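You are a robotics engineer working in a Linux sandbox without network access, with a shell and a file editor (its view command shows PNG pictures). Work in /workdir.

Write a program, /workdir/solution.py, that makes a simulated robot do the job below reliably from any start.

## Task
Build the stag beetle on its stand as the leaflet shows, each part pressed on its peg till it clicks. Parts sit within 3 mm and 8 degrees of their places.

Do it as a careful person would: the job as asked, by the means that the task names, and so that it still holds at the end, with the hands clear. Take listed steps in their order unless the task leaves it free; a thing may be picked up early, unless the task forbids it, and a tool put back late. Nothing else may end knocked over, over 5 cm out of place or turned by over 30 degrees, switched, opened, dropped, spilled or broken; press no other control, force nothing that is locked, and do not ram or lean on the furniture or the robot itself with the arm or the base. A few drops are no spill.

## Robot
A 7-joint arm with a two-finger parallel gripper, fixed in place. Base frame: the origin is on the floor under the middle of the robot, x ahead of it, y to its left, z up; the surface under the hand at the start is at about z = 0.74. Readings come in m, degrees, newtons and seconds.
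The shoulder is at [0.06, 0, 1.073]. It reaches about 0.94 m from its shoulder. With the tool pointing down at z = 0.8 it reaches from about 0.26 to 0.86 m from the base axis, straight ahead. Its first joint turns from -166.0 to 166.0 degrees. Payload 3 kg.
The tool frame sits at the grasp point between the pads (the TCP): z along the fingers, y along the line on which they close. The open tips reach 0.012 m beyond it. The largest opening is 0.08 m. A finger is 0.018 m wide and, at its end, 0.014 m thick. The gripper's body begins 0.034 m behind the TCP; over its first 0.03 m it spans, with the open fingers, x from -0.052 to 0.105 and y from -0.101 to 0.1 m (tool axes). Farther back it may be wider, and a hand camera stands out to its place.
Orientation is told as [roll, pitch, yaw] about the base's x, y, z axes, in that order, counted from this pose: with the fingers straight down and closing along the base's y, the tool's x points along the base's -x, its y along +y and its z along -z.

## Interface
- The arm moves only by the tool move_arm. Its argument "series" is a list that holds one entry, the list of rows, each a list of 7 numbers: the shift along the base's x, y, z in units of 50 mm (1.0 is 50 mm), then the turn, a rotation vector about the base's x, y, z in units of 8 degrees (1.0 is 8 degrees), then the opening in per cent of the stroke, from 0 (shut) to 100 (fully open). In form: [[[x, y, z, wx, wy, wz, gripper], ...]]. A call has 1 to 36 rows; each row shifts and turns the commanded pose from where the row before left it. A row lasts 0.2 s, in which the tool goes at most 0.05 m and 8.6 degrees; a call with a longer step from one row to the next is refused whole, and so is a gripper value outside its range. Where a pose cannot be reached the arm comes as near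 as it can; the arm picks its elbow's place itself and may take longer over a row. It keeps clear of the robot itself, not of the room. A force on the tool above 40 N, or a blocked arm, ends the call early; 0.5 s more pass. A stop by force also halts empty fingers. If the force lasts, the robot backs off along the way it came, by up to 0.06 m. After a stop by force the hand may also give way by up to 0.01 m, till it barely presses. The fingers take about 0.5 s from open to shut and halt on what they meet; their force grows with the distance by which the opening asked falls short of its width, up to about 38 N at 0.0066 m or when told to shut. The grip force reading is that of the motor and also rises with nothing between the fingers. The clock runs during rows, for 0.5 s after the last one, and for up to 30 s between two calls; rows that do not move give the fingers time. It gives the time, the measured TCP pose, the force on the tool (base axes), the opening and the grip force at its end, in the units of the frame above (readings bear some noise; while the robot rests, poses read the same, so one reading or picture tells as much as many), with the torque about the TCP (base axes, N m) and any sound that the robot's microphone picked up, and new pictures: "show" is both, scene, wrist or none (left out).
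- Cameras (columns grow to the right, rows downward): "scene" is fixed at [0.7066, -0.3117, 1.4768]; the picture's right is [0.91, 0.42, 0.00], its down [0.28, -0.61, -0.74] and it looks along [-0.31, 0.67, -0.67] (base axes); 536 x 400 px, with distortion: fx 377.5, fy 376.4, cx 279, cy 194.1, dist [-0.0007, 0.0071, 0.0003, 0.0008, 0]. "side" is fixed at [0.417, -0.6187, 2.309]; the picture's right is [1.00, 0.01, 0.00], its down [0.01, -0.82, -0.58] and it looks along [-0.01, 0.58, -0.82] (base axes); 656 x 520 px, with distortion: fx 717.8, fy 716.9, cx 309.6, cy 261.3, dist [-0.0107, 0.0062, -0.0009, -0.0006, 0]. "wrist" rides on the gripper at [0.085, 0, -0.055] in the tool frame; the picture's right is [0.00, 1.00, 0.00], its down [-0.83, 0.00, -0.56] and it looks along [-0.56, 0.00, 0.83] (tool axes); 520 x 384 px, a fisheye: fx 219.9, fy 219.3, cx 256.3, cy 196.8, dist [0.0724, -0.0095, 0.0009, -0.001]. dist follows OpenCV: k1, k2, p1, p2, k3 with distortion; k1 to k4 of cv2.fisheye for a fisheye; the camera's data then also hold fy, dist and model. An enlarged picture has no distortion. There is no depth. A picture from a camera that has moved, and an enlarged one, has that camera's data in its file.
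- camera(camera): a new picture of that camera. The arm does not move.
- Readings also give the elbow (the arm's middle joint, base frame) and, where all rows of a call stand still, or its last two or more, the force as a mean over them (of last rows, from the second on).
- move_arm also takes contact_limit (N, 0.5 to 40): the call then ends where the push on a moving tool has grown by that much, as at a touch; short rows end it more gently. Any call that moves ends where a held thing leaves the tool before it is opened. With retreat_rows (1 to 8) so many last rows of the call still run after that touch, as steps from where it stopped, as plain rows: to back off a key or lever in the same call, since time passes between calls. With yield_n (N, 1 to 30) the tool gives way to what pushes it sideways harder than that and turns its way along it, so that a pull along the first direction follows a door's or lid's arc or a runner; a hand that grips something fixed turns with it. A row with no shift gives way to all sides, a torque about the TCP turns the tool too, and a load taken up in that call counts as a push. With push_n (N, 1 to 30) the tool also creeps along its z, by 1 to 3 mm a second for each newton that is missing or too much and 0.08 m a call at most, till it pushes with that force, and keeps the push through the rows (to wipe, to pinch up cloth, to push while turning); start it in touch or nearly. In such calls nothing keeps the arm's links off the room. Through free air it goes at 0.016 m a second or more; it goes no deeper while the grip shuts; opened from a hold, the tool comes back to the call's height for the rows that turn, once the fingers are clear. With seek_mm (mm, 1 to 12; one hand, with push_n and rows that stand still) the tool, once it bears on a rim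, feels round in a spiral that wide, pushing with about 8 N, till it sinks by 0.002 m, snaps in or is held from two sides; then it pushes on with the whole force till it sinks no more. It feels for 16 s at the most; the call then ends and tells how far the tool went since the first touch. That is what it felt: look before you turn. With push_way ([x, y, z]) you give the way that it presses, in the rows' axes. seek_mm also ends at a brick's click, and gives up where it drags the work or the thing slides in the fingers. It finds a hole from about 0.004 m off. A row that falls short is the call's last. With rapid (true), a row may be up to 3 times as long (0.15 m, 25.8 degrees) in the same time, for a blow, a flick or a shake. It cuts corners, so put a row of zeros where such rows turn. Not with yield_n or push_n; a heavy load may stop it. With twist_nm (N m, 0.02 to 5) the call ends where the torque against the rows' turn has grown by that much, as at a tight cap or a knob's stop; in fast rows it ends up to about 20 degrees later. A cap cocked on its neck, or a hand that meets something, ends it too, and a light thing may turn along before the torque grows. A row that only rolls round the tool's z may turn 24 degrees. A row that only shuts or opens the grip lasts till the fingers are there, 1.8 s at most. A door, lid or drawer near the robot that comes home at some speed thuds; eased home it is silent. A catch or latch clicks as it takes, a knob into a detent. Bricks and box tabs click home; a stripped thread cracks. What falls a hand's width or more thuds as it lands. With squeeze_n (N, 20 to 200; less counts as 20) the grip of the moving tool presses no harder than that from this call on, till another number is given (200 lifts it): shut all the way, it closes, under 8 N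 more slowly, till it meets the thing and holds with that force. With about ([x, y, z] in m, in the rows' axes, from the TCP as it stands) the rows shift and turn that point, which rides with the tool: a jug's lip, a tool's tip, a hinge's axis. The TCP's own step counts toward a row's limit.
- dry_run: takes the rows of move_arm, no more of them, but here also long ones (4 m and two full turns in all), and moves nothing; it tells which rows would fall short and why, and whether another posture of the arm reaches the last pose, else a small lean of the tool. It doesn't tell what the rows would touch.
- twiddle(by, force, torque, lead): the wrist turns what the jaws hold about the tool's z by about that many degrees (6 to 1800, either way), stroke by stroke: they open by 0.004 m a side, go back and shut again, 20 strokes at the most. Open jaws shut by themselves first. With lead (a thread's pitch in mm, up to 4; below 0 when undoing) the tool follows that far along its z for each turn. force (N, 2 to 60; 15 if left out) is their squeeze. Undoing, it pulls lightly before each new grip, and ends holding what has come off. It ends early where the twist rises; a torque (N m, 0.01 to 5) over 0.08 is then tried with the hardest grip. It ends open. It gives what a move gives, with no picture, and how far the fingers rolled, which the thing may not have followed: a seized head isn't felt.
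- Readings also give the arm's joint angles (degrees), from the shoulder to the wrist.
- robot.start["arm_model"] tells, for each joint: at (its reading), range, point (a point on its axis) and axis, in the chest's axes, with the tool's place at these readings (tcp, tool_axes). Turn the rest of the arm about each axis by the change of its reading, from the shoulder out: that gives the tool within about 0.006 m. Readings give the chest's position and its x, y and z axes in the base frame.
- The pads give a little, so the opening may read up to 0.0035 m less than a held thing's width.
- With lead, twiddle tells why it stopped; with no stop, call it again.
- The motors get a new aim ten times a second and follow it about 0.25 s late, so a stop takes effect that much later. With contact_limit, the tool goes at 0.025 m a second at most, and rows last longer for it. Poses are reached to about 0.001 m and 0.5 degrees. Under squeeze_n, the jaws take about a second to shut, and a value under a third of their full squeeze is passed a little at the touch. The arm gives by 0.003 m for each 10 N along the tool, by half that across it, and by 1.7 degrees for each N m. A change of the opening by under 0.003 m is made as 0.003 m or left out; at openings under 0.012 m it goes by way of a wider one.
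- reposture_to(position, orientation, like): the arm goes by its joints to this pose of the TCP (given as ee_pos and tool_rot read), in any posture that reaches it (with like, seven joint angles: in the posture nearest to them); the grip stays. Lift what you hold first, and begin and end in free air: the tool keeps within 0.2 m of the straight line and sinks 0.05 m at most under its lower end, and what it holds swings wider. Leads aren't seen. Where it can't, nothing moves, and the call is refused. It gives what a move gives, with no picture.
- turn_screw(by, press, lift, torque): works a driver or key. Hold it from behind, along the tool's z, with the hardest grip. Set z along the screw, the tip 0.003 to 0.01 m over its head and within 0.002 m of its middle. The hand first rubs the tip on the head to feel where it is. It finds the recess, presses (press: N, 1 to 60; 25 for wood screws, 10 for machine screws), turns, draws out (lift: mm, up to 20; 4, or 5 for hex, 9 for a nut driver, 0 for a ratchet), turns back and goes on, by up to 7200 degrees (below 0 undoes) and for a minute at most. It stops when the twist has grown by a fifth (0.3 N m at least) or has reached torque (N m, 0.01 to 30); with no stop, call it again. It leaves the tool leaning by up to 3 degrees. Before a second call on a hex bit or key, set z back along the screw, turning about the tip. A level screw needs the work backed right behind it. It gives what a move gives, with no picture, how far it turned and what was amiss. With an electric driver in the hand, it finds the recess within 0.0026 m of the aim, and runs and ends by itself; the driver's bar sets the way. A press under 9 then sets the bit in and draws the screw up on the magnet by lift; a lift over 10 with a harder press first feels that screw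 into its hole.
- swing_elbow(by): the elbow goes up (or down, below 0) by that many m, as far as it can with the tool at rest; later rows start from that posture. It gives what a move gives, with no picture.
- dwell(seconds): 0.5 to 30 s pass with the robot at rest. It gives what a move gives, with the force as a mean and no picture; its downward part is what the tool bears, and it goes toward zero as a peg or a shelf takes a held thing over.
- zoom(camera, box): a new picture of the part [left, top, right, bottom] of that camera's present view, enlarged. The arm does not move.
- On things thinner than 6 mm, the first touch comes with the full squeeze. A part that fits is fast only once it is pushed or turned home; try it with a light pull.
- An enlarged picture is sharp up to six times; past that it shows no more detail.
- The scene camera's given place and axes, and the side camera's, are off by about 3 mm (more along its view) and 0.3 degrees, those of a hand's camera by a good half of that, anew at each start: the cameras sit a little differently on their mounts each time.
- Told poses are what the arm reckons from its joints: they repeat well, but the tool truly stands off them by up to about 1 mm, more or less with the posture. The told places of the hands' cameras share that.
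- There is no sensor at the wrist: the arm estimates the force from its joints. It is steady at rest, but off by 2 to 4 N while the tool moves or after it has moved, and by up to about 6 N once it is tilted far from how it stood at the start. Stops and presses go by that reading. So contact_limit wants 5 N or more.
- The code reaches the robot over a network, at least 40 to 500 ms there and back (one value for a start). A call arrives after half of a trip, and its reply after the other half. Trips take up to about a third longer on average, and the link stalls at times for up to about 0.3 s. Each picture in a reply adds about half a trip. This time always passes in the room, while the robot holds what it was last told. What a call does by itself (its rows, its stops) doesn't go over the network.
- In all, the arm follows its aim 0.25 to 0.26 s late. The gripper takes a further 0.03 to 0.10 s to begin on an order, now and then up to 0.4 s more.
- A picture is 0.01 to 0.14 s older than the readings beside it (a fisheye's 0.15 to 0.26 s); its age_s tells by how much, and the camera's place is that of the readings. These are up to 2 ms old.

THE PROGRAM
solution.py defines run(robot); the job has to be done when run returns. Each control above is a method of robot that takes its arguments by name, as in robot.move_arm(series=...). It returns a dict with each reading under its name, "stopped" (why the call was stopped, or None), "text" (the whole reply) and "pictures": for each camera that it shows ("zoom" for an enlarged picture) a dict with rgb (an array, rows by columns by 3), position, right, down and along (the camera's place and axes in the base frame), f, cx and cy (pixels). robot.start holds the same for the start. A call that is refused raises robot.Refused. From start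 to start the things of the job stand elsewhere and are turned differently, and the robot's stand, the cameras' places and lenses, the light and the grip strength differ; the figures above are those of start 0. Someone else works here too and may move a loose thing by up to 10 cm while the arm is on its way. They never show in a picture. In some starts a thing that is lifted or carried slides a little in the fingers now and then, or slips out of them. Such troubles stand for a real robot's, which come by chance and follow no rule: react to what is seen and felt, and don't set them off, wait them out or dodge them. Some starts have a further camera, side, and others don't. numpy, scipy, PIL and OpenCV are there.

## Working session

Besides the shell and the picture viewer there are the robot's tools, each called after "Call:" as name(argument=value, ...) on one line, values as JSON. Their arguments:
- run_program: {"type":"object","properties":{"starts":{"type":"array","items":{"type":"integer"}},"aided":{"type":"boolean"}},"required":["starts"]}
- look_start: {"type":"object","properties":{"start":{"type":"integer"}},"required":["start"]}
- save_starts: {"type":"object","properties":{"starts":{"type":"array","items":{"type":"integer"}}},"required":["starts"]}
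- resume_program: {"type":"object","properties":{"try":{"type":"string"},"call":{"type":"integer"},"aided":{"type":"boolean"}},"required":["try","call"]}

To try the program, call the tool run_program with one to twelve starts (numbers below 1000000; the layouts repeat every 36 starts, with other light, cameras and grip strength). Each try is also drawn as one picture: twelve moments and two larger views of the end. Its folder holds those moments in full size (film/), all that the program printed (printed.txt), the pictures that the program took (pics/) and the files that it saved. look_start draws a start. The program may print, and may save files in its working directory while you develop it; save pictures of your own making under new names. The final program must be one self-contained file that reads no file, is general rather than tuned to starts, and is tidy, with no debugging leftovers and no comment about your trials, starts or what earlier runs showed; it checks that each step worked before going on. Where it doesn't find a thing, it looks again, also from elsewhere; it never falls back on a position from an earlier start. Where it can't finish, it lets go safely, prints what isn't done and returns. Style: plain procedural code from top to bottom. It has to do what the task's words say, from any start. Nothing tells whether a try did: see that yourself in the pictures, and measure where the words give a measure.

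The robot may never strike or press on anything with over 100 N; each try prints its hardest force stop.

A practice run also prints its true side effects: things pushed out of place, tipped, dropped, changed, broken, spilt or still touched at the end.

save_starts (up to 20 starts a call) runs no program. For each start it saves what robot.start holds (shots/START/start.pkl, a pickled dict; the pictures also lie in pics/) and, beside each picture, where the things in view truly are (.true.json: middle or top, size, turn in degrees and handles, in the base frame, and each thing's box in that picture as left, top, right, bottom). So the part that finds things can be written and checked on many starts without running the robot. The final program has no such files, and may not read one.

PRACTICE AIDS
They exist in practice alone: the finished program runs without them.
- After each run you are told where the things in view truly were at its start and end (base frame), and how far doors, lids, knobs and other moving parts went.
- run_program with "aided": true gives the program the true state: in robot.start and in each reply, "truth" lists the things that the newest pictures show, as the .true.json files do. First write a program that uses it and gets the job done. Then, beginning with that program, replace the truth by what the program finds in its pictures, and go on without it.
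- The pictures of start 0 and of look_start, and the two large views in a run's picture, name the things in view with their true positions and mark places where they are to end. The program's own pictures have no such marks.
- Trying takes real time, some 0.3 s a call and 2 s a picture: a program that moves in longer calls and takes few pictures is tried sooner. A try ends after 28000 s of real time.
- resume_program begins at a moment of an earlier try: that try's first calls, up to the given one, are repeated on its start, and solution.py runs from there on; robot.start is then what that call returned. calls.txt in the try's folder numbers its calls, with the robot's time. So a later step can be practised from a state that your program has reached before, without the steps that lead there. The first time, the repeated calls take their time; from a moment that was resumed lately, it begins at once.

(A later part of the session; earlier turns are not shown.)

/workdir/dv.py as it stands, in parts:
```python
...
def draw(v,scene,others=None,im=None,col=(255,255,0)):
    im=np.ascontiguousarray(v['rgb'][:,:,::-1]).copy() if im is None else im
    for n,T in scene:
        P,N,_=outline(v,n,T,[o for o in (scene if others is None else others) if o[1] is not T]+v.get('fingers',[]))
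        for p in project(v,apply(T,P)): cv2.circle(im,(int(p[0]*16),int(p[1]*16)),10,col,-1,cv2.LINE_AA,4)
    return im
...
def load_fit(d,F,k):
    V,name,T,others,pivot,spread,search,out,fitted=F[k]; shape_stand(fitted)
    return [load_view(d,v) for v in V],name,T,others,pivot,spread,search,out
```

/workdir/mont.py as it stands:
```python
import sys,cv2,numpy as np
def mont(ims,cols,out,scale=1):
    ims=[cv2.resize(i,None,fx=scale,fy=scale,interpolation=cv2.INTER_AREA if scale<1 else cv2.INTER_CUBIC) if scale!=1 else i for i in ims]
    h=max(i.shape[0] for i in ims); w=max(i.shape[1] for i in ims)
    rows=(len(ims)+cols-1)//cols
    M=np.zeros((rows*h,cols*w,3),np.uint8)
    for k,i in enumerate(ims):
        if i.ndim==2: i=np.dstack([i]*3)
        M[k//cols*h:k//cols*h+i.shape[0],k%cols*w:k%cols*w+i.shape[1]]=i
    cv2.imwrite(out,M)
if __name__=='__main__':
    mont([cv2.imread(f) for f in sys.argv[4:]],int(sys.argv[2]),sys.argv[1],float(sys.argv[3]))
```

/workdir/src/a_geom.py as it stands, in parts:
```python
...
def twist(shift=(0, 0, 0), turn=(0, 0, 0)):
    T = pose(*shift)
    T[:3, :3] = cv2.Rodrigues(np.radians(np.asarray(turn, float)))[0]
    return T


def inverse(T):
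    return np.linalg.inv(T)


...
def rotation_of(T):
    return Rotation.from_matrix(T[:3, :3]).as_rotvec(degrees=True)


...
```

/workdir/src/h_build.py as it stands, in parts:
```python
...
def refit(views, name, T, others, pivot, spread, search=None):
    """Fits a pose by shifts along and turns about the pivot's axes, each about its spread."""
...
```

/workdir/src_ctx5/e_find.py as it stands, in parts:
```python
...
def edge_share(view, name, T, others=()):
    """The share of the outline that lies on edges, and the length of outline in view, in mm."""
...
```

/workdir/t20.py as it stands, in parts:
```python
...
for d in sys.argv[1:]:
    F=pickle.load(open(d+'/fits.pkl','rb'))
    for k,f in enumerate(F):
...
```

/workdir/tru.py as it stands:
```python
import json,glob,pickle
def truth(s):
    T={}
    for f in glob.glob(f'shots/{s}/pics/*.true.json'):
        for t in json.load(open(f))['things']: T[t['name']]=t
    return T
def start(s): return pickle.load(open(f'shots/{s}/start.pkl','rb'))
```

Call:
run_program(starts=[49,52,63,67,66,70], aided=true)

```text
start 49: the program ran to its end; ended at 1290 s after 589 calls; force stops 0; side effects: none; picture: runs/033_start49/film.png
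truly, at the start (base frame, m): beetle stand middle [0.517, 0.169, 0.762], turned -84.0 degrees; beetle abdomen middle [0.461, -0.244, 0.751], turned -41.0 degrees; beetle thorax middle [0.459, 0.557, 0.759], turned -121.0 degrees; neck shield middle [0.691, -0.117, 0.754], turned -154.0 degrees; beetle head middle [0.446, 0.651, 0.752], turned -16.0 degrees; name plate middle [0.572, -0.13, 0.747], turned -24.0 degrees; left front leg middle [0.567, 0.311, 0.746], turned -78.0 degrees; left middle leg middle [0.436, 0.43, 0.746], turned -94.0 degrees; left hind leg middle [0.44, 0.325, 0.746], turned -120.0 degrees; left jaw middle [0.582, 0.397, 0.746], turned -97.0 degrees; left feeler middle [0.551, 0.471, 0.746], turned -114.0 degrees; left wing middle [0.674, 0.358, 0.745], turned -99.0 degrees; left wing case middle [0.682, 0.502, 0.748], turned -84.0 degrees; right front leg middle [0.575, 0.041, 0.746], turned -96.0 degrees; right middle leg middle [0.458, -0.1, 0.746], turned -77.0 degrees; right hind leg middle [0.437, 0.02, 0.746], turned -52.0 degrees
truly, at the end (base frame, m): beetle stand middle [0.515, 0.168, 0.762], turned -85.0 degrees; beetle abdomen middle [0.467, 0.164, 0.787], turned -87.0 degrees; beetle thorax middle [0.523, 0.169, 0.796], turned -85.0 degrees; neck shield middle [0.564, 0.173, 0.79], turned -85.0 degrees; beetle head middle [0.599, 0.176, 0.788], turned -85.0 degrees; name plate middle [0.419, 0.16, 0.766], turned -85.0 degrees; left front leg middle [0.592, 0.228, 0.782], turned -85.0 degrees; left middle leg middle [0.505, 0.232, 0.782], turned -85.0 degrees; left hind leg middle [0.458, 0.214, 0.782], turned -85.0 degrees; left jaw middle [0.639, 0.199, 0.782], turned -85.0 degrees; left feeler middle [0.607, 0.217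, 0.782], turned -85.0 degrees; left wing middle [0.488, 0.233, 0.8], turned -85.0 degrees; left wing case middle [0.539, 0.231, 0.814], turned -85.0 degrees; right front leg middle [0.601, 0.123, 0.782], turned -85.0 degrees; right middle leg middle [0.516, 0.103, 0.782], turned -85.0 degrees; right hind leg middle [0.467, 0.113, 0.782], turned -86.0 degrees
The beetle is built.

start 52: the program ran to its end; ended at 1131 s after 599 calls; force stops 0; side effects: none; picture: runs/033_start52/film.png
truly, at the start (base frame, m): beetle stand middle [0.388, 0.51, 0.762], turned -49.0 degrees; beetle abdomen middle [0.605, 0.174, 0.751], turned 163.0 degrees; beetle thorax middle [0.059, 0.659, 0.759], turned -39.0 degrees; neck shield middle [0.701, 0.225, 0.754], turned 17.0 degrees; beetle head middle [0.093, 0.744, 0.752], turned -75.0 degrees; name plate middle [0.533, 0.101, 0.747], turned -48.0 degrees; left front leg middle [0.28, 0.58, 0.746], turned -37.0 degrees; left middle leg middle [0.146, 0.572, 0.746], turned -55.0 degrees; left hind leg middle [0.187, 0.506, 0.746], turned -75.0 degrees; left jaw middle [0.229, 0.644, 0.746], turned -52.0 degrees; left feeler middle [0.173, 0.681, 0.746], turned -72.0 degrees; left wing middle [0.344, 0.673, 0.745], turned -41.0 degrees; left wing case middle [0.223, 0.786, 0.748], turned 120.0 degrees; right front leg middle [0.503, 0.381, 0.746], turned -52.0 degrees; right middle leg middle [0.471, 0.224, 0.746], turned -22.0 degrees; right hind leg middle [0.405, 0.295, 0.746], turned -9.0 degrees
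truly, at the end (base frame, m): beetle stand middle [0.363, 0.483, 0.762], turned -50.0 degrees; beetle abdomen middle [0.326, 0.451, 0.787], turned -49.0 degrees; beetle thorax middle [0.369, 0.488, 0.796], turned -50.0 degrees; neck shield middle [0.401, 0.515, 0.79], turned -50.0 degrees; beetle head middle [0.427, 0.537, 0.788], turned -50.0 degrees; name plate middle [0.29, 0.42, 0.766], turned -50.0 degrees; left front leg middle [0.391, 0.576, 0.782], turned -50.0 degrees; left middle leg middle [0.318, 0.529, 0.782], turned -50.0 degrees; left hind leg middle [0.29, 0.488, 0.782], turned -50.0 degrees; left jaw middle [0.446, 0.579, 0.782], turned -50.0 degrees; left feeler middle [0.41, 0.576, 0.782], turned -50.0 degrees; left wing middle [0.304, 0.52, 0.8], turned -50.0 degrees; left wing case middle [0.346, 0.548, 0.814], turned -50.0 degrees; right front leg middle [0.46, 0.496, 0.782], turned -50.0 degrees; right middle leg middle [0.401, 0.43, 0.782], turned -50.0 degrees; right hind leg middle [0.356, 0.41, 0.782], turned -50.0 degrees
The beetle is built.

start 63: the program ran to its end; ended at 1508 s after 708 calls; force stops 0; side effects: none; picture: runs/033_start63/film.png
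truly, at the start (base frame, m): beetle stand middle [0.494, -0.245, 0.762], turned -138.0 degrees; beetle abdomen middle [0.219, -0.534, 0.751], turned -38.0 degrees; beetle thorax middle [0.765, 0.12, 0.759], turned 164.0 degrees; neck shield middle [0.326, -0.653, 0.754], turned 147.0 degrees; beetle head middle [0.865, -0.212, 0.752], turned -154.0 degrees; name plate middle [0.114, -0.447, 0.747], turned -120.0 degrees; left front leg middle [0.633, -0.196, 0.746], turned -129.0 degrees; left middle leg middle [0.659, -0.021, 0.746], turned -161.0 degrees; left hind leg middle [0.541, -0.081, 0.746], turned -165.0 degrees; left jaw middle [0.821, -0.045, 0.746], turned -41.0 degrees; left feeler middle [0.724, -0.113, 0.746], turned -111.0 degrees; left wing middle [0.723, -0.233, 0.745], turned -129.0 degrees; left wing case middle [0.917, -0.105, 0.748], turned 130.0 degrees; right front leg middle [0.43, -0.375, 0.746], turned -136.0 degrees; right middle leg middle [0.303, -0.408, 0.746], turned -132.0 degrees; right hind leg middle [0.33, -0.295, 0.746], turned -95.0 degrees
truly, at the end (base frame, m): beetle stand middle [0.492, -0.243, 0.762], turned -138.0 degrees; beetle abdomen middle [0.459, -0.207, 0.787], turned -139.0 degrees; beetle thorax middle [0.497, -0.249, 0.796], turned -138.0 degrees; neck shield middle [0.525, -0.279, 0.79], turned -138.0 degrees; beetle head middle [0.548, -0.305, 0.788], turned -139.0 degrees; name plate middle [0.427, -0.172, 0.766], turned -138.0 degrees; left front leg middle [0.586, -0.268, 0.782], turned -138.0 degrees; left middle leg middle [0.537, -0.196, 0.782], turned -138.0 degrees; left hind leg middle [0.495, -0.17, 0.782], turned -138.0 degrees; left jaw middle [0.591, -0.324, 0.782], turned -139.0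 degrees; left feeler middle [0.586, -0.288, 0.782], turned -139.0 degrees; left wing middle [0.527, -0.182, 0.8], turned -138.0 degrees; left wing case middle [0.873, -0.148, 0.748], turned 68.0 degrees; right front leg middle [0.507, -0.339, 0.782], turned -139.0 degrees; right middle leg middle [0.44, -0.282, 0.782], turned -139.0 degrees; right hind leg middle [0.419, -0.238, 0.782], turned -138.0 degrees
Not fitted: left wing case, right wing case

start 67: the program ran to its end; ended at 694 s after 322 calls; force stops 0; side effects: none; picture: runs/033_start67/film.png
truly, at the start (base frame, m): beetle stand middle [0.614, 0.124, 0.762], turned -91.0 degrees; beetle abdomen middle [0.614, -0.237, 0.751], turned -76.0 degrees; beetle thorax middle [0.566, 0.479, 0.759], turned 156.0 degrees; neck shield middle [0.693, -0.184, 0.754], turned -88.0 degrees; beetle head middle [0.493, 0.464, 0.752], turned 96.0 degrees; name plate middle [0.605, -0.296, 0.747], turned -178.0 degrees; left front leg middle [0.689, 0.27, 0.746], turned 75.0 degrees; left middle leg middle [0.571, 0.367, 0.746], turned -91.0 degrees; left hind leg middle [0.54, 0.275, 0.746], turned -120.0 degrees; left jaw middle [0.731, 0.515, 0.746], turned -37.0 degrees; left feeler middle [0.654, 0.378, 0.746], turned -108.0 degrees; left wing middle [0.783, 0.27, 0.745], turned -87.0 degrees; left wing case middle [0.838, 0.427, 0.748], turned -53.0 degrees; right front leg middle [0.68, 0.005, 0.746], turned -91.0 degrees; right middle leg middle [0.575, -0.124, 0.746], turned -80.0 degrees; right hind leg middle [0.547, 0.0, 0.746], turned 101.0 degrees
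truly, at the end (base frame, m): beetle stand middle [0.613, 0.125, 0.762], turned -90.0 degrees; beetle abdomen middle [0.614, -0.237, 0.751], turned -76.0 degrees; beetle thorax middle [0.566, 0.479, 0.759], turned 156.0 degrees; neck shield middle [0.693, -0.184, 0.754], turned -88.0 degrees; beetle head middle [0.493, 0.464, 0.752], turned 96.0 degrees; name plate middle [0.605, -0.296, 0.747], turned -178.0 degrees; left front leg middle [0.695, 0.178, 0.782], turned -90.0 degrees; left middle leg middle [0.609, 0.19, 0.782], turned -90.0 degrees; left hind leg middle [0.561, 0.176, 0.782], turned -90.0 degrees; left jaw middle [0.739, 0.144, 0.782], turned -90.0 degrees; left feeler middle [0.644, 0.316, 0.748], turned -33.0 degrees; left wing middle [0.704, 0.408, 0.745], turned -87.0 degrees; left wing case middle [0.838, 0.427, 0.748], turned -53.0 degrees; right front leg middle [0.695, 0.072, 0.782], turned -91.0 degrees; right middle leg middle [0.608, 0.061, 0.782], turned -91.0 degrees; right hind leg middle [0.561, 0.074, 0.782], turned -90.0 degrees
Not fitted: left feeler, right feeler, thorax, abdomen, head, neck shield, name plate, left wing, right wing, left wing case, right wing case

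start 66: the program ran to its end; ended at 1160 s after 588 calls; force stops 0; side effects: none; picture: runs/033_start66/film.png
truly, at the start (base frame, m): beetle stand middle [0.381, 0.419, 0.762], turned -42.0 degrees; beetle abdomen middle [0.644, 0.104, 0.751], turned 126.0 degrees; beetle thorax middle [-0.003, 0.693, 0.759], turned -145.0 degrees; neck shield middle [0.747, 0.206, 0.754], turned 96.0 degrees; beetle head middle [0.314, 0.549, 0.752], turned 150.0 degrees; name plate middle [0.613, 0.027, 0.747], turned 109.0 degrees; left front leg middle [0.389, 0.605, 0.746], turned 146.0 degrees; left middle leg middle [0.156, 0.517, 0.746], turned -43.0 degrees; left hind leg middle [0.231, 0.476, 0.746], turned -72.0 degrees; left jaw middle [0.112, 0.676, 0.746], turned 58.0 degrees; left feeler middle [0.217, 0.662, 0.746], turned -50.0 degrees; left wing middle [0.502, 0.54, 0.745], turned 139.0 degrees; left wing case middle [0.274, 0.743, 0.748], turned 104.0 degrees; right front leg middle [0.508, 0.361, 0.746], turned -38.0 degrees; right middle leg middle [0.536, 0.173, 0.746], turned -52.0 degrees; right hind leg middle [0.436, 0.263, 0.746], turned -4.0 degrees
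truly, at the end (base frame, m): beetle stand middle [0.382, 0.42, 0.762], turned -41.0 degrees; beetle abdomen middle [0.35, 0.383, 0.787], turned -41.0 degrees; beetle thorax middle [0.387, 0.425, 0.796], turned -41.0 degrees; neck shield middle [0.414, 0.456, 0.79], turned -41.0 degrees; beetle head middle [0.437, 0.483, 0.788], turned -42.0 degrees; name plate middle [0.318, 0.347, 0.766], turned -42.0 degrees; left front leg middle [0.396, 0.516, 0.782], turned -41.0 degrees; left middle leg middle [0.33, 0.459, 0.782], turned -41.0 degrees; left hind leg middle [0.309, 0.414, 0.782], turned -41.0 degrees; left jaw middle [0.45, 0.527, 0.782], turned -41.0 degrees; left feeler middle [0.415, 0.519, 0.782], turned -41.0 degrees; left wing middle [0.317, 0.448, 0.8], turned -41.0 degrees; left wing case middle [0.355, 0.481, 0.814], turned -41.0 degrees; right front leg middle [0.476, 0.446, 0.782], turned -41.0 degrees; right middle leg middle [0.427, 0.373, 0.782], turned -42.0 degrees; right hind leg middle [0.385, 0.347, 0.782], turned -41.0 degrees
The beetle is built.

start 70: the program ran to its end; ended at 942 s after 507 calls; force stops 0; side effects: none; picture: runs/033_start70/film.png
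truly, at the start (base frame, m): beetle stand middle [0.497, 0.248, 0.762], turned -49.0 degrees; beetle abdomen middle [0.875, 0.154, 0.751], turned -40.0 degrees; beetle thorax middle [0.216, 0.499, 0.759], turned -154.0 degrees; neck shield middle [0.768, -0.109, 0.754], turned 48.0 degrees; beetle head middle [0.36, 0.672, 0.752], turned 153.0 degrees; name plate middle [0.82, 0.014, 0.747], turned 111.0 degrees; left front leg middle [0.394, 0.392, 0.746], turned 35.0 degrees; left middle leg middle [0.257, 0.358, 0.746], turned -49.0 degrees; left hind leg middle [0.342, 0.268, 0.746], turned -39.0 degrees; left jaw middle [0.42, 0.542, 0.746], turned -44.0 degrees; left feeler middle [0.335, 0.478, 0.746], turned -79.0 degrees; left wing middle [0.48, 0.451, 0.745], turned -42.0 degrees; left wing case middle [0.479, 0.623, 0.748], turned 140.0 degrees; right front leg middle [0.62, 0.176, 0.746], turned -49.0 degrees; right middle leg middle [0.605, 0.034, 0.746], turned -50.0 degrees; right hind leg middle [0.541, 0.087, 0.746], turned -14.0 degrees
truly, at the end (base frame, m): beetle stand middle [0.497, 0.248, 0.762], turned -49.0 degrees; beetle abdomen middle [0.46, 0.216, 0.787], turned -49.0 degrees; beetle thorax middle [0.503, 0.252, 0.796], turned -49.0 degrees; neck shield middle [0.768, -0.109, 0.754], turned 48.0 degrees; beetle head middle [0.334, 0.521, 0.752], turned 119.0 degrees; name plate middle [0.82, 0.014, 0.747], turned 111.0 degrees; left front leg middle [0.524, 0.341, 0.782], turned -49.0 degrees; left middle leg middle [0.451, 0.293, 0.782], turned -49.0 degrees; left hind leg middle [0.424, 0.252, 0.782], turned -49.0 degrees; left jaw middle [0.579, 0.345, 0.782], turned -49.0 degrees; left feeler middle [0.543, 0.341, 0.782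], turned -49.0 degrees; left wing middle [0.418, 0.431, 0.745], turned -42.0 degrees; left wing case middle [0.479, 0.623, 0.748], turned 140.0 degrees; right front leg middle [0.594, 0.261, 0.782], turned -49.0 degrees; right middle leg middle [0.536, 0.196, 0.782], turned -49.0 degrees; right hind leg middle [0.491, 0.175, 0.782], turned -49.0 degrees
Not fitted: head, neck shield, name plate, left wing, right wing, left wing case, right wing case
```

```bash
cd /workdir; for s in 49 52 66 63 67 70; do echo "--- $s"; python3 tr.py runs/033_start$s | cut -c1-700; done
```

```text
--- 49
survey True [] table 739.38 corr [-1.2, -0.4, -1.3] [-0.32, 0.03, 0.13]
left middle leg #82: take(h180 l0) look HOLD FAILED |88 take(h180 l0) rel[-0.5,0.1,4.4] | snap22
left front leg #141: drag(right feeler h1 l0) relocate right feeler True |149 relocate left wing False take(h180 l8) rel[0.4,-0.3,2.8] | snap26
right front leg #176: drag(right wing h2 l0) relocate right wing True |184 take(right wing h-4 l0) #194:contact@lay_down relocate right wing True |196 take(h65 l0) relocate right front leg True |208 take(h0 l8) rel[-0.5,0.3,3.6] | snap25
left jaw #234: take(right feeler h202 l0) relocate right feeler True |246 relocate left wing False take(h90 l0) rel[-0.2,0.5,3.7] | snap21
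head #405: take(h90 l0) relocate head True |417 take(h0 l0) rel[0.1,-0.1,5.0] snap16 |
name plate #460: take(h90 l0) #475:contact@wiggle_down rel[2.0,1.2,5.1] snap14 |
left wing #482: take(h175 l-16) rel[-0.2,0.4,4.3] #499:contact@set_in_place |501 snap24
end real1557s
--- 52
survey True [] table 740.7 corr [-0.1, -0.5, 0.9] [-0.25, -0.07, 0.16]
left hind leg #30: take(stand h90 l0) take(h180 l8) rel[-0.1,-0.1,3.2] | snap25
left middle leg #94: take(left front leg h164 l8) relocate left front leg True |106 drag(left wing h0 l0) relocate left wing True |114 take(h180 l0) rel[0.1,-0.1,4.1] | snap24
right front leg #196: relocate right wing False take(h0 l0) rel[0.1,0.3,3.8] | snap23
name plate #435: take(h90 l0) #440:contact@take_hold look HOLD FAILED |444 take(h90 l0) #449:contact@take_hold look HOLD FAILED |453 take(h90 l0) rel[1.6,0.6,1.3] snap17 |
right wing #512: take(h5 l8) rel[0.1,-0.2,3.9] #529:contact@set_in_place |531 snap23
end real1411s
--- 66
survey True [] table 740.2 corr [-0.3, -0.9, -1.8] [0.03, 0.09, 0.19]
left front leg #140: relocate left wing False take(h295 l-8) relocate left front leg True |152 drag(left wing h2 l0) relocate left wing True |161 take(h180 l8) rel[-0.5,-0.1,3.1] | snap21
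right front leg #187: relocate right wing False take(h16 l8) relocate right front leg True |199 drag(right wing h0 l0) relocate right wing True |207 take(h0 l0) rel[0.2,-0.1,3.2] | snap22
right jaw #260: drag(h2 l-20) relocate right jaw True |268 take(h236 l-16) relocate right jaw True |280 take(h90 l0) rel[-0.4,0.7,4.8] | snap20
abdomen #385: take(h180 l0) #396:contact@lay_down relocate abdomen True |398 take(h270 l0) rel[0.2,0.4,1.5] snap13 |
head #419: take(h0 l0) #433:contact@wiggle_down rel[0.0,0.6,7.1] snap15 |
end real1449s
--- 63
survey True [] table 739.96 corr [1.1, -1.2, 1.4] [-0.15, -0.0, 0.13]
right front leg #170: relocate right wing False take(h0 l24) rel[0.1,-0.1,2.8]p8 | snap22
right jaw #231: drag(right feeler h3 l0) relocate right feeler True |239 drag(h2 l0) relocate right jaw True |247 take(h90 l8) rel[0.1,-0.2,4.2] | snap19
head #377: drag(h3 l46) relocate head True |385 take(h270 l40) relocate head True |397 take(h180 l0) rel[-0.4,0.2,5.8] snap15 |
left wing #462: take(h175 l8) rel[0.2,-0.0,7.2] #485:contact@wiggle_down rel[0.2,0.4,7.4] rel[0.3,-0.2,3.6] | snap18
right wing #505: take(h5 l8) |512 lost['right wing'] #513: the held thing left the tool; th@travel TRAVEL FAILED look drag(h0 l0) relocate right wing True |523 take(h5 l8) rel[-0.3,0.3,3.8] #540:contact@set_in_place |542 snap24
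left wing case #551: take(h360 l40) #560:: the held thing left the tool; t@travel TRAVEL FAILED LOWER FAILED |560 lost['left wing case'] look drag(h0 l-30) look relocate left wing case True |568 lost['left wing case'] look look drag(h0 l26) relocate left wing case True |580 take(h180 l0) look HOLD FAILED |587 drag(h0 l26) look relocate left wing case True |594 lost['left wing case'] look look drag(h0 l26) look relocate left wing case True |604 lost['left wing case'] look look drag(h0 l26) look relocate left wing case True |614 lost['left wing case'] look look drag(h0 l26) look relocate left wing case True |624 lost['left wing case'] look look drag(h0 l26) look relocate left wing case True |6
end real1703s
--- 67
survey True [] table 739.24 corr [0.4, -0.5, -0.2] [-0.02, 0.13, -0.11]
right jaw #236: take(h90 l0) #250:contact@wiggle_down rel[0.4,-1.1,3.9]p10 | snap23
left feeler #272: take(h180 l-16) #280: the held thing left the tool; th@travel TRAVEL FAILED LOWER FAILED |280 lost['left feeler'] look take(h360 l40) #290:: the held thing left the tool; t@travel TRAVEL FAILED LOWER FAILED |290 lost['left feeler'] look look look look look look look look look look look look look
end real742s
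--- 70
survey True [] table 740.66 corr [-0.7, 0.4, -1.8] [-0.23, -0.03, -0.3]
right middle leg #109: take(h0 l0) LOWER FAILED |124 take(h0 l0) rel[-0.1,0.1,4.2] | snap22
right front leg #186: drag(right wing h2 l0) relocate right wing True |194 take(h0 l40) #197:contact@close_in look HOLD FAILED |201 take(h16 l8) relocate right front leg True |213 take(h180 l0) rel[0.2,0.1,3.6] | snap23
abdomen #367: drag(h3 l46) relocate abdomen True |376 take(h240 l24) relocate abdomen True |389 take(h90 l0) rel[0.3,0.8,1.8] snap18 |
head #411: take(h270 l0) #421:contact@lay_down relocate head True |423 take(h0 l0) #437:contact@wiggle_down #446:contact@wiggle_down #455:contact@wiggle_down #464:contact@wiggle_down rel[-2.0,0.3,9.0] LOWER FAILED |471 take(h0 l0) #479: the held thing left the tool; th@travel TRAVEL FAILED LOWER FAILED |479 lost['head'] look look look look look look look look look look look look look
end real1101s
```

```bash
cd /workdir && python3 tr.py runs/033_start70 411 484 | grep -v "wiggle_down<lower_onto_peg r[345] " | cut -c1-165
```

```text
== head real934s lost[] call411
  take_hold: head (0, 6.5, 270.0) lean0 cost9 at[-391, 180, 12]
#412  travel<close_in r18 t790 p[360.3,676.2,814] F[2,4,1] w79.9 q[53,54,17,75,-17,52,10]
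#414  close_in<take_hold r3 c8 t793 p[360.1,676.6,777.2] F[0,1,1] w79.9
#416  take_hold<pick_up r6 c8 t795 p[360.4,676.2,760.8] F[2,0,2] w79.9
#417  take_hold<pick_up r1 t796 p[360.9,676.1,760.7] F[2,1,1] w76.6
#418  rise<pick_up r1 t797 p[360.9,675.4,790.6] F[-0,1,0] w76.6 [head (360,672,782,153,0)]
#419  travel<lay_down r5 t799 p[331.1,576.4,786.2] F[1,1,-0] w76.6 q[48,41,17,105,-19,35,13] [head (330,573,778,154,0)]
#420  lay_down<relocate r1 c6 t800 p[331.3,577.2,766.5] F[2,1,3] w76.2 [head (330,573,753,151,0)]
#421  lay_down<relocate r4 c6 t802 p[331.5,577.3,766.3] F[2,2,2] w76.2 CONTACT4
#422  rise<lay_down r1 t803 p[331.5,577.4,766.2] F[2,3,2] w79.9
#423  rise<lay_down r2 t804 p[332,577.6,816.4] F[1,2,0] w79.9
  relocate head True
== head real952s lost[] call423
  take_hold: head (0, 9.5, 0.0) lean0 cost0 at[-340, 90, 12]
#424  travel<close_in r16 t809 p[330.4,574.5,820.6] F[2,0,0] w44.0 q[32,42,34,105,-34,43,-68]
#426  close_in<take_hold r3 c8 t812 p[329.4,574.1,783.3] F[0,1,1] w44.0
#428  take_hold<pick_up r6 c8 t814 p[329.2,574,766.5] F[1,0,-0] w44.0
#429  take_hold<pick_up r1 t816 p[329.2,574,766.5] F[1,0,-0] w33.6
#430  rise<pick_up r1 t816 p[329.4,573.5,796.8] F[1,2,-0] w33.5 [head (330,573,783,151,0)]
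#431  travel<lower_onto_peg r31 t823 p[561.9,304,848] F[1,2,1] w33.5 q[36,25,-5,119,3,35,77] [head (565,300,833,-50,1)]
    sight True rel[1.7,0.9,46.8][-0.1,1.4,-1.2] grip[-1,0.1,-1.3][-0,1.4,0.8]
#433  lower_onto_peg<set_in_place r3 c8 t826 p[560,305,817] F[1,0,1] w33.5 [head (563,301,802,-49,2)]
    sight True rel[0.6,1,15.8][0,0.3,-0.8] grip[-1.6,0.9,-1.3][-0,1.4,1.3]
#437  wiggle_down<lower_onto_peg r36 c12 t834 p[559.7,305.7,814.6] F[1,1,1] w33.5 CONTACT19 [head (563,301,799,-49,2)]
    sight True rel[0,1.4,13.4][0,0.3,-0.3] grip[-1.6,1.1,-1.3][-0,1.4,1.4]
#439  lower_onto_peg<set_in_place r6 t837 p[558.8,305.4,845.8] F[2,0,-2] w33.5 [head (562,301,831,-49,2)]
    sight True rel[0.1,0.3,44.6][0,-0.2,0] grip[-1.8,0.8,-1.3][-0,1.4,1.1]
#441  lower_onto_peg<set_in_place r3 c8 t839 p[558.8,305.4,816.1] F[0,1,-0] w33.5 [head (562,301,801,-49,2)]
    sight True rel[-0.1,0.4,14.9][0.1,-0.2,-0.2] grip[-1.6,0.9,-1.3][-0,1.4,1.3]
#446  wiggle_down<lower_onto_peg r36 c12 t848 p[559,305.8,813.6] F[2,2,2] w33.5 CONTACT18
    sight True rel[-0.5,0.3,12.4][-0,-0.2,-0.7] grip[-1.9,0.9,-1.3][-0,1.4,1.9]
#448  lower_onto_peg<set_in_place r6 t851 p[559,305.3,846.4] F[2,1,-0] w33.5 [head (562,301,831,-48,2)]
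    sight True rel[0.4,-0,45.2][-0,-0.2,-0] grip[-1.8,0.5,-1.3][-0,1.4,1.6]
#450  lower_onto_peg<set_in_place r3 c8 t853 p[559.1,305.3,816.7] F[1,1,1] w33.5 [head (562,301,802,-48,2)]
    sight True rel[0.3,0.3,15.5][-0,-0.2,-0.5] grip[-1.7,0.8,-1.3][-0,1.4,2.2]
#455  wiggle_down<lower_onto_peg r36 c12 t862 p[559.9,305,814.4] F[-0,3,1] w33.5 CONTACT13
    sight True rel[1.3,0.9,13.3][-0,-0.2,-0.1] grip[-2.1,0.8,-1.3][-0,1.4,2.3]
#457  lower_onto_peg<set_in_place r6 t864 p[558.9,305.3,846] F[-0,1,0] w33.5 [head (562,301,831,-48,2)]
    sight True rel[0.3,-0,44.8][-0,-0.2,-0.2] grip[-1.8,0.3,-1.3][-0,1.4,2.3]
#459  lower_onto_peg<set_in_place r3 c8 t867 p[559.6,305.3,815.8] F[1,2,1] w33.5 [head (563,301,801,-48,2)]
    sight True rel[0.6,0.7,14.6][-0,-0.2,-0.6] grip[-1.5,0.7,-1.3][-0,1.4,2.6]
#464  wiggle_down<lower_onto_peg r36 c12 t878 p[557.4,307.4,810.2] F[2,0,3] w33.5 CONTACT27 [head (561,303,795,-47,2)]
    sight True rel[-2,0.3,9][-0,-0.2,-0.1] grip[-1.8,0.8,-1.3][-0,1.4,2.6]
  LOWER FAILED
#466  rise<put_back r1 t879 p[557.4,306.8,833.7] F[2,1,-1] w33.5 [head (561,303,819,-47,2)]
#467  travel<lay_down r32 t886 p[331.2,574.7,790.5] F[1,1,-0] w33.5 q[35,44,30,105,-33,39,-65] [head (328,576,775,150,1)]
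#468  lay_down<put_back r1 c6 t888 p[329.5,573.8,772.4] F[2,2,2] w33.5 [head (326,575,757,150,0)]
#469  lay_down<put_back r4 c6 t889 p[329,574.8,768] F[2,2,2] w33.5 [head (326,576,753,150,0)]
#470  rise<lay_down r1 t890 p[329.1,574.8,768] F[2,2,2] w44.4
#471  rise<lay_down r2 t891 p[328.8,574.9,818.5] F[1,2,1] w44.4
== head real1059s lost[] call471
  take_hold: head (0, 9.5, 0.0) lean0 cost0 at[-341, 90, 12]
#472  travel<close_in r5 t895 p[329.3,574.3,822.1] F[-1,1,-0] w44.4 q[34,41,32,106,-31,42,-66]
#474  close_in<take_hold r3 c8 t898 p[325.2,577.3,783.3] F[1,1,1] w44.4
#476  take_hold<pick_up r6 c8 t900 p[325.4,578.1,766.5] F[0,2,0] w44.4
#477  take_hold<pick_up r1 t901 p[325.4,578.1,766.5] F[0,2,1] w33.5
#478  rise<pick_up r1 t901 p[325.1,577.7,796.8] F[-1,3,-0] w33.5 [head (326,577,783,149,0)]
#479  travel<lower_onto_peg r31 t903 p[369,526.9,806.6] F[1,3,1] w0.0 q[35,37,24,112,-25,35,-35] STOP stopped in row 6: the held thing left the tool; the commanded p
  TRAVEL FAILED
  LOWER FAILED
== head real1069s lost['head'] call479
#480  travel<look_at r6 t905 p[349.9,575.8,944.5] F[2,1,3] w0.0 q[52,37,21,83,-29,83,-30] [head (334,521,752,119,175)]
  look_over lost ['head']
#482  travel<look_at r3 t907 p[364.1,555.8,943.9] F[2,1,-1] w0.0 q[49,35,21,87,-29,81,-32]
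  look_over lost ['head']
#484  travel<look_at r7 t909 p[244.8,676,944.3] F[1,0,2] w0.0 q[67,54,21,53,-29,97,-25]
```

```bash
cd /workdir && python3 tr.py runs/033_start67 272 294 | cut -c1-200;  python3 tr.py runs/033_start63 551 596 | cut -c1-200
```

```text
#272  rise<press_with_fingertips r1 t572 p[703.5,112.5,830.8] F[2,-1,0] w0.0
== left feeler real652s lost[] call272
  take_hold: left feeler (-0.3, 0, 180.0) lean-16 cost8 at[-252, 5, 6]
#273  travel<close_in r14 t576 p[636.9,368.6,816.4] F[1,-1,0] w23.0 q[22,40,10,104,11,23,-52]
#275  close_in<take_hold r4 c8 t580 p[635.8,370.3,775.4] F[0,-2,-0] w23.0
#277  take_hold<pick_up r6 c8 t582 p[635.3,369.2,760.1] F[1,-2,1] w23.0
#278  take_hold<pick_up r1 t584 p[635.5,369.6,760.4] F[1,-3,1] w13.0
#279  rise<pick_up r1 t584 p[634.8,369.5,789.3] F[-0,-3,-0] w13.0 [left feeler (654,377,775,-108,0)]
#280  travel<lower_onto_peg r10 t586 p[680.6,200.6,830.5] F[2,-2,-0] w0.0 q[1,36,15,107,10,32,-81] STOP stopped in row 5: the held thing left the tool; the commanded pose is  [left feeler (667,219,747
  TRAVEL FAILED
  LOWER FAILED
== left feeler real663s lost['left feeler'] call280
#281  travel<look_at r8 t588 p[700.5,264.9,942.3] F[-0,-0,1] w0.0 q[30,42,-2,74,-20,78,-51] [left feeler (667,220,746,71,0)]
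  look_over lost []
  take_hold: left feeler (-0.3, 0, 360.0) lean40 cost35 at[-94, 18, 6]
#283  travel<close_in r8 t592 p[687,227.1,815.8] F[1,2,-1] w23.0 q[31,60,-6,63,-20,87,-37]
#285  close_in<take_hold r3 c8 t596 p[687,226.7,776.9] F[3,-0,2] w23.0
#287  take_hold<pick_up r6 c8 t598 p[686.6,226.9,760.6] F[1,1,1] w23.0
#288  take_hold<pick_up r1 t599 p[686.7,226.8,760.8] F[1,1,1] w12.8
#289  rise<pick_up r1 t600 p[686.1,226.7,789.8] F[1,0,1] w12.8 [left feeler (667,220,774,71,0)]
#290  travel<lower_onto_peg r31 t604 p[691.1,183.3,849.9] F[-2,0,-1] w0.0 q[23,37,-9,97,17,50,22] STOP stopped in row 16: the held thing left the tool; the commanded pose is [left feeler (663,302,760,
  TRAVEL FAILED
  LOWER FAILED
== left feeler real678s lost['left feeler'] call290
#291  travel<look_at r5 t606 p[755.6,179.9,950.2] F[-1,0,2] w0.0 q[16,51,-9,56,15,88,26] [left feeler (644,316,748,-33,90)]
  look_over lost ['left feeler']
#293  travel<look_at r3 t608 p[743.3,173.3,945.9] F[0,-2,-0] w0.0 q[17,47,-9,64,15,85,25]
  look_over lost ['left feeler']
#551  rise<press_with_fingertips r1 t1181 p[481.1,-246.3,848.9] F[-1,2,-1] w0.0
== left wing case real1421s lost[] call551
  take_hold: left wing case (0.5, 0, 360.0) lean40 cost40 at[-405, 174, 8]
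#552  travel<close_in r36 t1190 p[890.8,-60.9,811.1] F[1,2,0] w23.0 q[-5,65,7,61,-60,40,-90]
#553  travel<close_in r3 t1191 p[890.7,-61.1,810.9] F[1,2,-1] w23.0 q[-5,65,7,61,-60,40,-89]
#555  close_in<take_hold r3 c8 t1194 p[891.9,-61,773.4] F[0,2,-2] w23.0
#557  take_hold<pick_up r6 c8 t1196 p[892.1,-59.9,757] F[0,1,1] w23.0
#558  take_hold<pick_up r1 t1197 p[892.1,-60,757] F[0,1,1] w13.3
#559  rise<pick_up r1 t1198 p[892.4,-60.4,787] F[1,1,-0] w13.3 [left wing case (917,-105,778,129,0)]
#560  travel<lower_onto_peg r36 t1202 p[742.8,-136.2,857.1] F[1,4,-1] w0.0 q[-20,36,6,110,-36,6,-5] STOP stopped in row 17: the held thing left the tool; the commanded pose is [left wing case (871,-15
  TRAVEL FAILED
  LOWER FAILED
== left wing case real1433s lost['left wing case'] call560
#561  travel<look_at r8 t1205 p[768.4,-125.2,951.5] F[-2,2,-1] w0.0 q[-16,52,16,55,-21,90,-25]
  look_over lost []
  drag: left wing case (58, 8, 0.0) lean-30 cost32 at[-326, 187, 8]
#563  travel<close_in r15 t1216 p[874.2,-162.8,826.2] F[1,2,-2] w0.0 q[-7,61,-4,67,-28,30,58]
#565  rise<back_off r1 t1217 p[874.2,-162.7,826.2] F[1,2,-2] w0.0
#566  rise<back_off r2 t1218 p[874,-163.7,875.2] F[2,2,-1] w0.0
#567  travel<look_at r29 t1225 p[826.1,-149.5,943.5] F[1,3,-1] w0.0 q[-38,45,35,86,-50,36,-135]
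  look_over lost ['left wing case']
  relocate left wing case True
== left wing case real1450s lost['left wing case'] call568
#569  travel<look_at r3 t1227 p[824.9,-149.1,943.1] F[1,2,-2] w0.0 q[-39,45,35,87,-50,36,-134]
  look_over lost ['left wing case']
#571  travel<look_at r6 t1229 p[697.5,-123,943.7] F[-2,3,-2] w0.0 q[-50,24,39,118,-53,23,-125]
  look_over lost []
  drag: left wing case (-1, 0, 0.0) lean26 cost26 at[-341, 174, 8]
#573  travel<close_in r10 t1240 p[888.1,-101.9,820.7] F[1,2,-1] w0.0 q[-28,68,33,64,-54,34,-144]
#575  close_in<drag r4 c8 t1243 p[876.4,-100.4,781.5] F[-0,2,-1] w0.0
#577  drag<relocate r4 c8 t1245 p[876,-100.3,767] F[-0,3,0] w0.0 [left wing case (870,-151,748,67,175)]
#578  drag<relocate r3 t1246 p[876.4,-100.4,766.9] F[0,2,4] w0.0
#579  drag<relocate r16 c18 t1250 p[819.9,-86.5,762.9] F[2,2,-1] w0.0 [left wing case (873,-148,748,68,174)]
#580  rise<drag r2 t1251 p[819.2,-86.1,812.5] F[1,2,-2] w0.0
  relocate left wing case True
== left wing case real1471s lost[] call580
  take_hold: left wing case (0.5, 0, 180.0) lean0 cost5 at[-306, 119, 8]
#581  travel<close_in r36 t1259 p[815.8,-86.6,809.5] F[-0,2,-0] w23.0 q[-5,58,-1,67,2,55,82]
#582  travel<close_in r3 t1260 p[815.8,-86.8,809.5] F[-0,2,-0] w23.0 q[-5,58,-1,67,2,55,82]
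#584  rise<back_off r1 t1262 p[815.8,-86.8,809.5] F[-0,2,-0] w23.0
#585  rise<back_off r2 t1263 p[816.1,-86.7,859.1] F[-1,3,-1] w23.0
#586  travel<look_at r6 t1265 p[774.2,-163.7,947.2] F[-1,2,-1] w23.0 q[-19,44,4,70,14,70,67]
  look_over lost []
  HOLD FAILED
== left wing case real1479s lost[] call587
  drag: left wing case (-1, 0, 0.0) lean26 cost26 at[-343, 173, 8]
#588  travel<close_in r36 t1281 p[845.7,-59.2,848.7] F[0,2,-1] w0.0 q[-27,54,28,83,-54,28,-135]
#589  travel<close_in r6 t1283 p[887.4,-101,819.7] F[-0,2,-2] w0.0 q[-26,66,29,65,-51,32,-145]
#591  rise<back_off r1 t1284 p[887.5,-101,819.7] F[-1,3,-1] w0.0
#592  rise<back_off r2 t1286 p[887.3,-101.4,869.7] F[2,2,-1] w0.0
#593  travel<look_at r5 t1287 p[823.7,-135.8,943.3] F[1,1,-1] w0.0 q[-39,44,36,88,-46,33,-147]
  look_over lost ['left wing case']
  relocate left wing case True
== left wing case real1496s lost['left wing case'] call594
#595  travel<look_at r3 t1289 p[823.6,-136,943.3] F[1,1,-1] w0.0 q[-39,44,36,89,-46,32,-147]
  look_over lost ['left wing case']
```

```bash
cd /workdir && python3 tr.py runs/033_start70 424 440 -f | grep -E "fit|sight" | cut -c1-140; python3 tr.py runs/033_start70 109 124 -f | grep -E "fit|sight|FAIL" | cut -c1-140
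```

```text
    fit181 head [0.64,-0.11,-0] [0,-0,-3] share 0.93
    fit182 head [-0.1,0.05,0.34] [-0,-0,-0.2] share 0.95
    fit183 head [0.01,0.11,0] [-0,-0,-0.1] share 0.95
    fit184 head [-0.23,0.62,-0] [-0,-0,-0.1] share 0.54
    fit185 head [-0.99,0.48,-0.95] [-0,1.5,0.9] share 0.70
    fit186 stand [-0.2,0.32,-0] [0,0,0.2] share 0.72
    sight True rel[1.7,0.9,46.8][-0.1,1.4,-1.2] grip[-1,0.1,-1.3][-0,1.4,0.8]
    fit187 head [-0.58,0.84,-0] [-0,0,0.6] share 0.66
    fit188 stand [0.17,0.05,-0] [0,0,0] share 0.75
    sight True rel[0.6,1,15.8][0,0.3,-0.8] grip[-1.6,0.9,-1.3][-0,1.4,1.3]
    fit189 stand [-0.08,-0.04,-0.03] [0,0,-0] share 0.74
    fit190 stand [-0.08,-0.04,-0] [0,0,-0] share 0.74
    fit191 head [-0.04,0.16,0] [-0,0,0] share 0.68
    fit192 stand [0.04,-0,-0] [0,0,-0] share 0.70
    sight True rel[0,1.4,13.4][0,0.3,-0.3] grip[-1.6,1.1,-1.3][-0,1.4,1.4]
    fit193 head [-0.16,-0.28,-0] [0,-0,-0.3] share 0.70
    fit194 stand [-0.04,-0.02,0] [0,0,0] share 0.72
    sight True rel[0.1,0.3,44.6][0,-0.2,0] grip[-1.8,0.8,-1.3][-0,1.4,1.1]
    fit39 right middle leg [-0.22,-0.47,-0] [0,-0,-0.1] share 0.91
    fit40 right middle leg [0.45,0.22,-0.62] [0,-0,0.2] share 0.88
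    fit41 right middle leg [0.21,0.19,-0] [-0,-0,0.1] share 0.90
    fit42 right middle leg [0.92,0.73,0] [-0,0,-0.5] share 0.41
    fit43 right middle leg [-0.18,0.77,0.14] [-0,10.1,-0.8] share 0.87
    fit44 stand [-0.79,0.34,0] [0,0,0.1] share 0.80
    sight True rel[-1.1,0.4,45][0.1,10.4,0.8] grip[-1.8,0.6,-0.4][-0,9.8,-0.7]
  LOWER FAILED
```

```bash
cd /workdir && cat > t23.py <<'E'
exec(open('dv.py').read())
d='runs/033_start70'; F=pickle.load(open(d+'/fits.pkl','rb')); ims=[]
for k in (185,187):
    V,name,T,others,pivot,spread,search,out=load_fit(d,F,k); v=V[-1]; scene=others+v['fingers'][:2]; v['fingers']=v['fingers'][:2]
    ims.append(draw(v,[(name,out)],others))
    res=[]
    for dx in (-6,-3,0,3,6):
        for dz in (-3,0,3):
            for p in (-8,0,8):
                U=pivot@twist((dx,0,dz),(0,p,0))@inverse(pivot)@T
                U=refit([v],name,U,others,pivot,(4,1,3,1,10,2)); D=inverse(pivot)@U@inverse(T)@pivot
                res.append((round(edge_share(v,name,U,scene)[0],2),D[:3,3].round(1).tolist(),rotation_of(D).round(1).tolist(),U))
    res.sort(key=lambda r:-r[0])
    for r in res[:12:2]: print(k,r[:3])
    ims.append(draw(v,[(name,res[0][3])],others))
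mont(ims,2,'v/a.png')
E
python3 t23.py
```

```text
185 (np.float64(0.64), [0.5, 0.2, -2.3], [0.0, 2.5, 0.7])
185 (np.float64(0.54), [-0.6, 0.3, 0.0], [-0.1, -0.5, -0.4])
185 (np.float64(0.48), [-0.1, 0.2, 3.5], [-0.1, -6.9, -0.3])
185 (np.float64(0.46), [-5.8, 0.2, 0.8], [0.0, 2.4, -0.1])
185 (np.float64(0.45), [-2.9, 0.2, 3.4], [-0.1, -4.4, -0.1])
185 (np.float64(0.45), [2.2, 0.1, -2.9], [0.0, 5.8, -0.2])
187 (np.float64(0.92), [-2.8, 0.4, 2.3], [0.1, -1.7, 0.5])
187 (np.float64(0.9), [-3.3, 0.4, 2.8], [0.1, -2.3, 0.4])
187 (np.float64(0.76), [-1.8, 0.6, -1.5], [-0.1, -7.9, 0.2])
187 (np.float64(0.6), [-3.5, 0.3, 0.9], [-0.0, 1.8, 0.4])
187 (np.float64(0.52), [-1.9, 0.3, 2.6], [-0.0, -3.1, -0.0])
187 (np.float64(0.46), [1.9, 0.3, 3.9], [-0.0, -9.3, -0.5])
```

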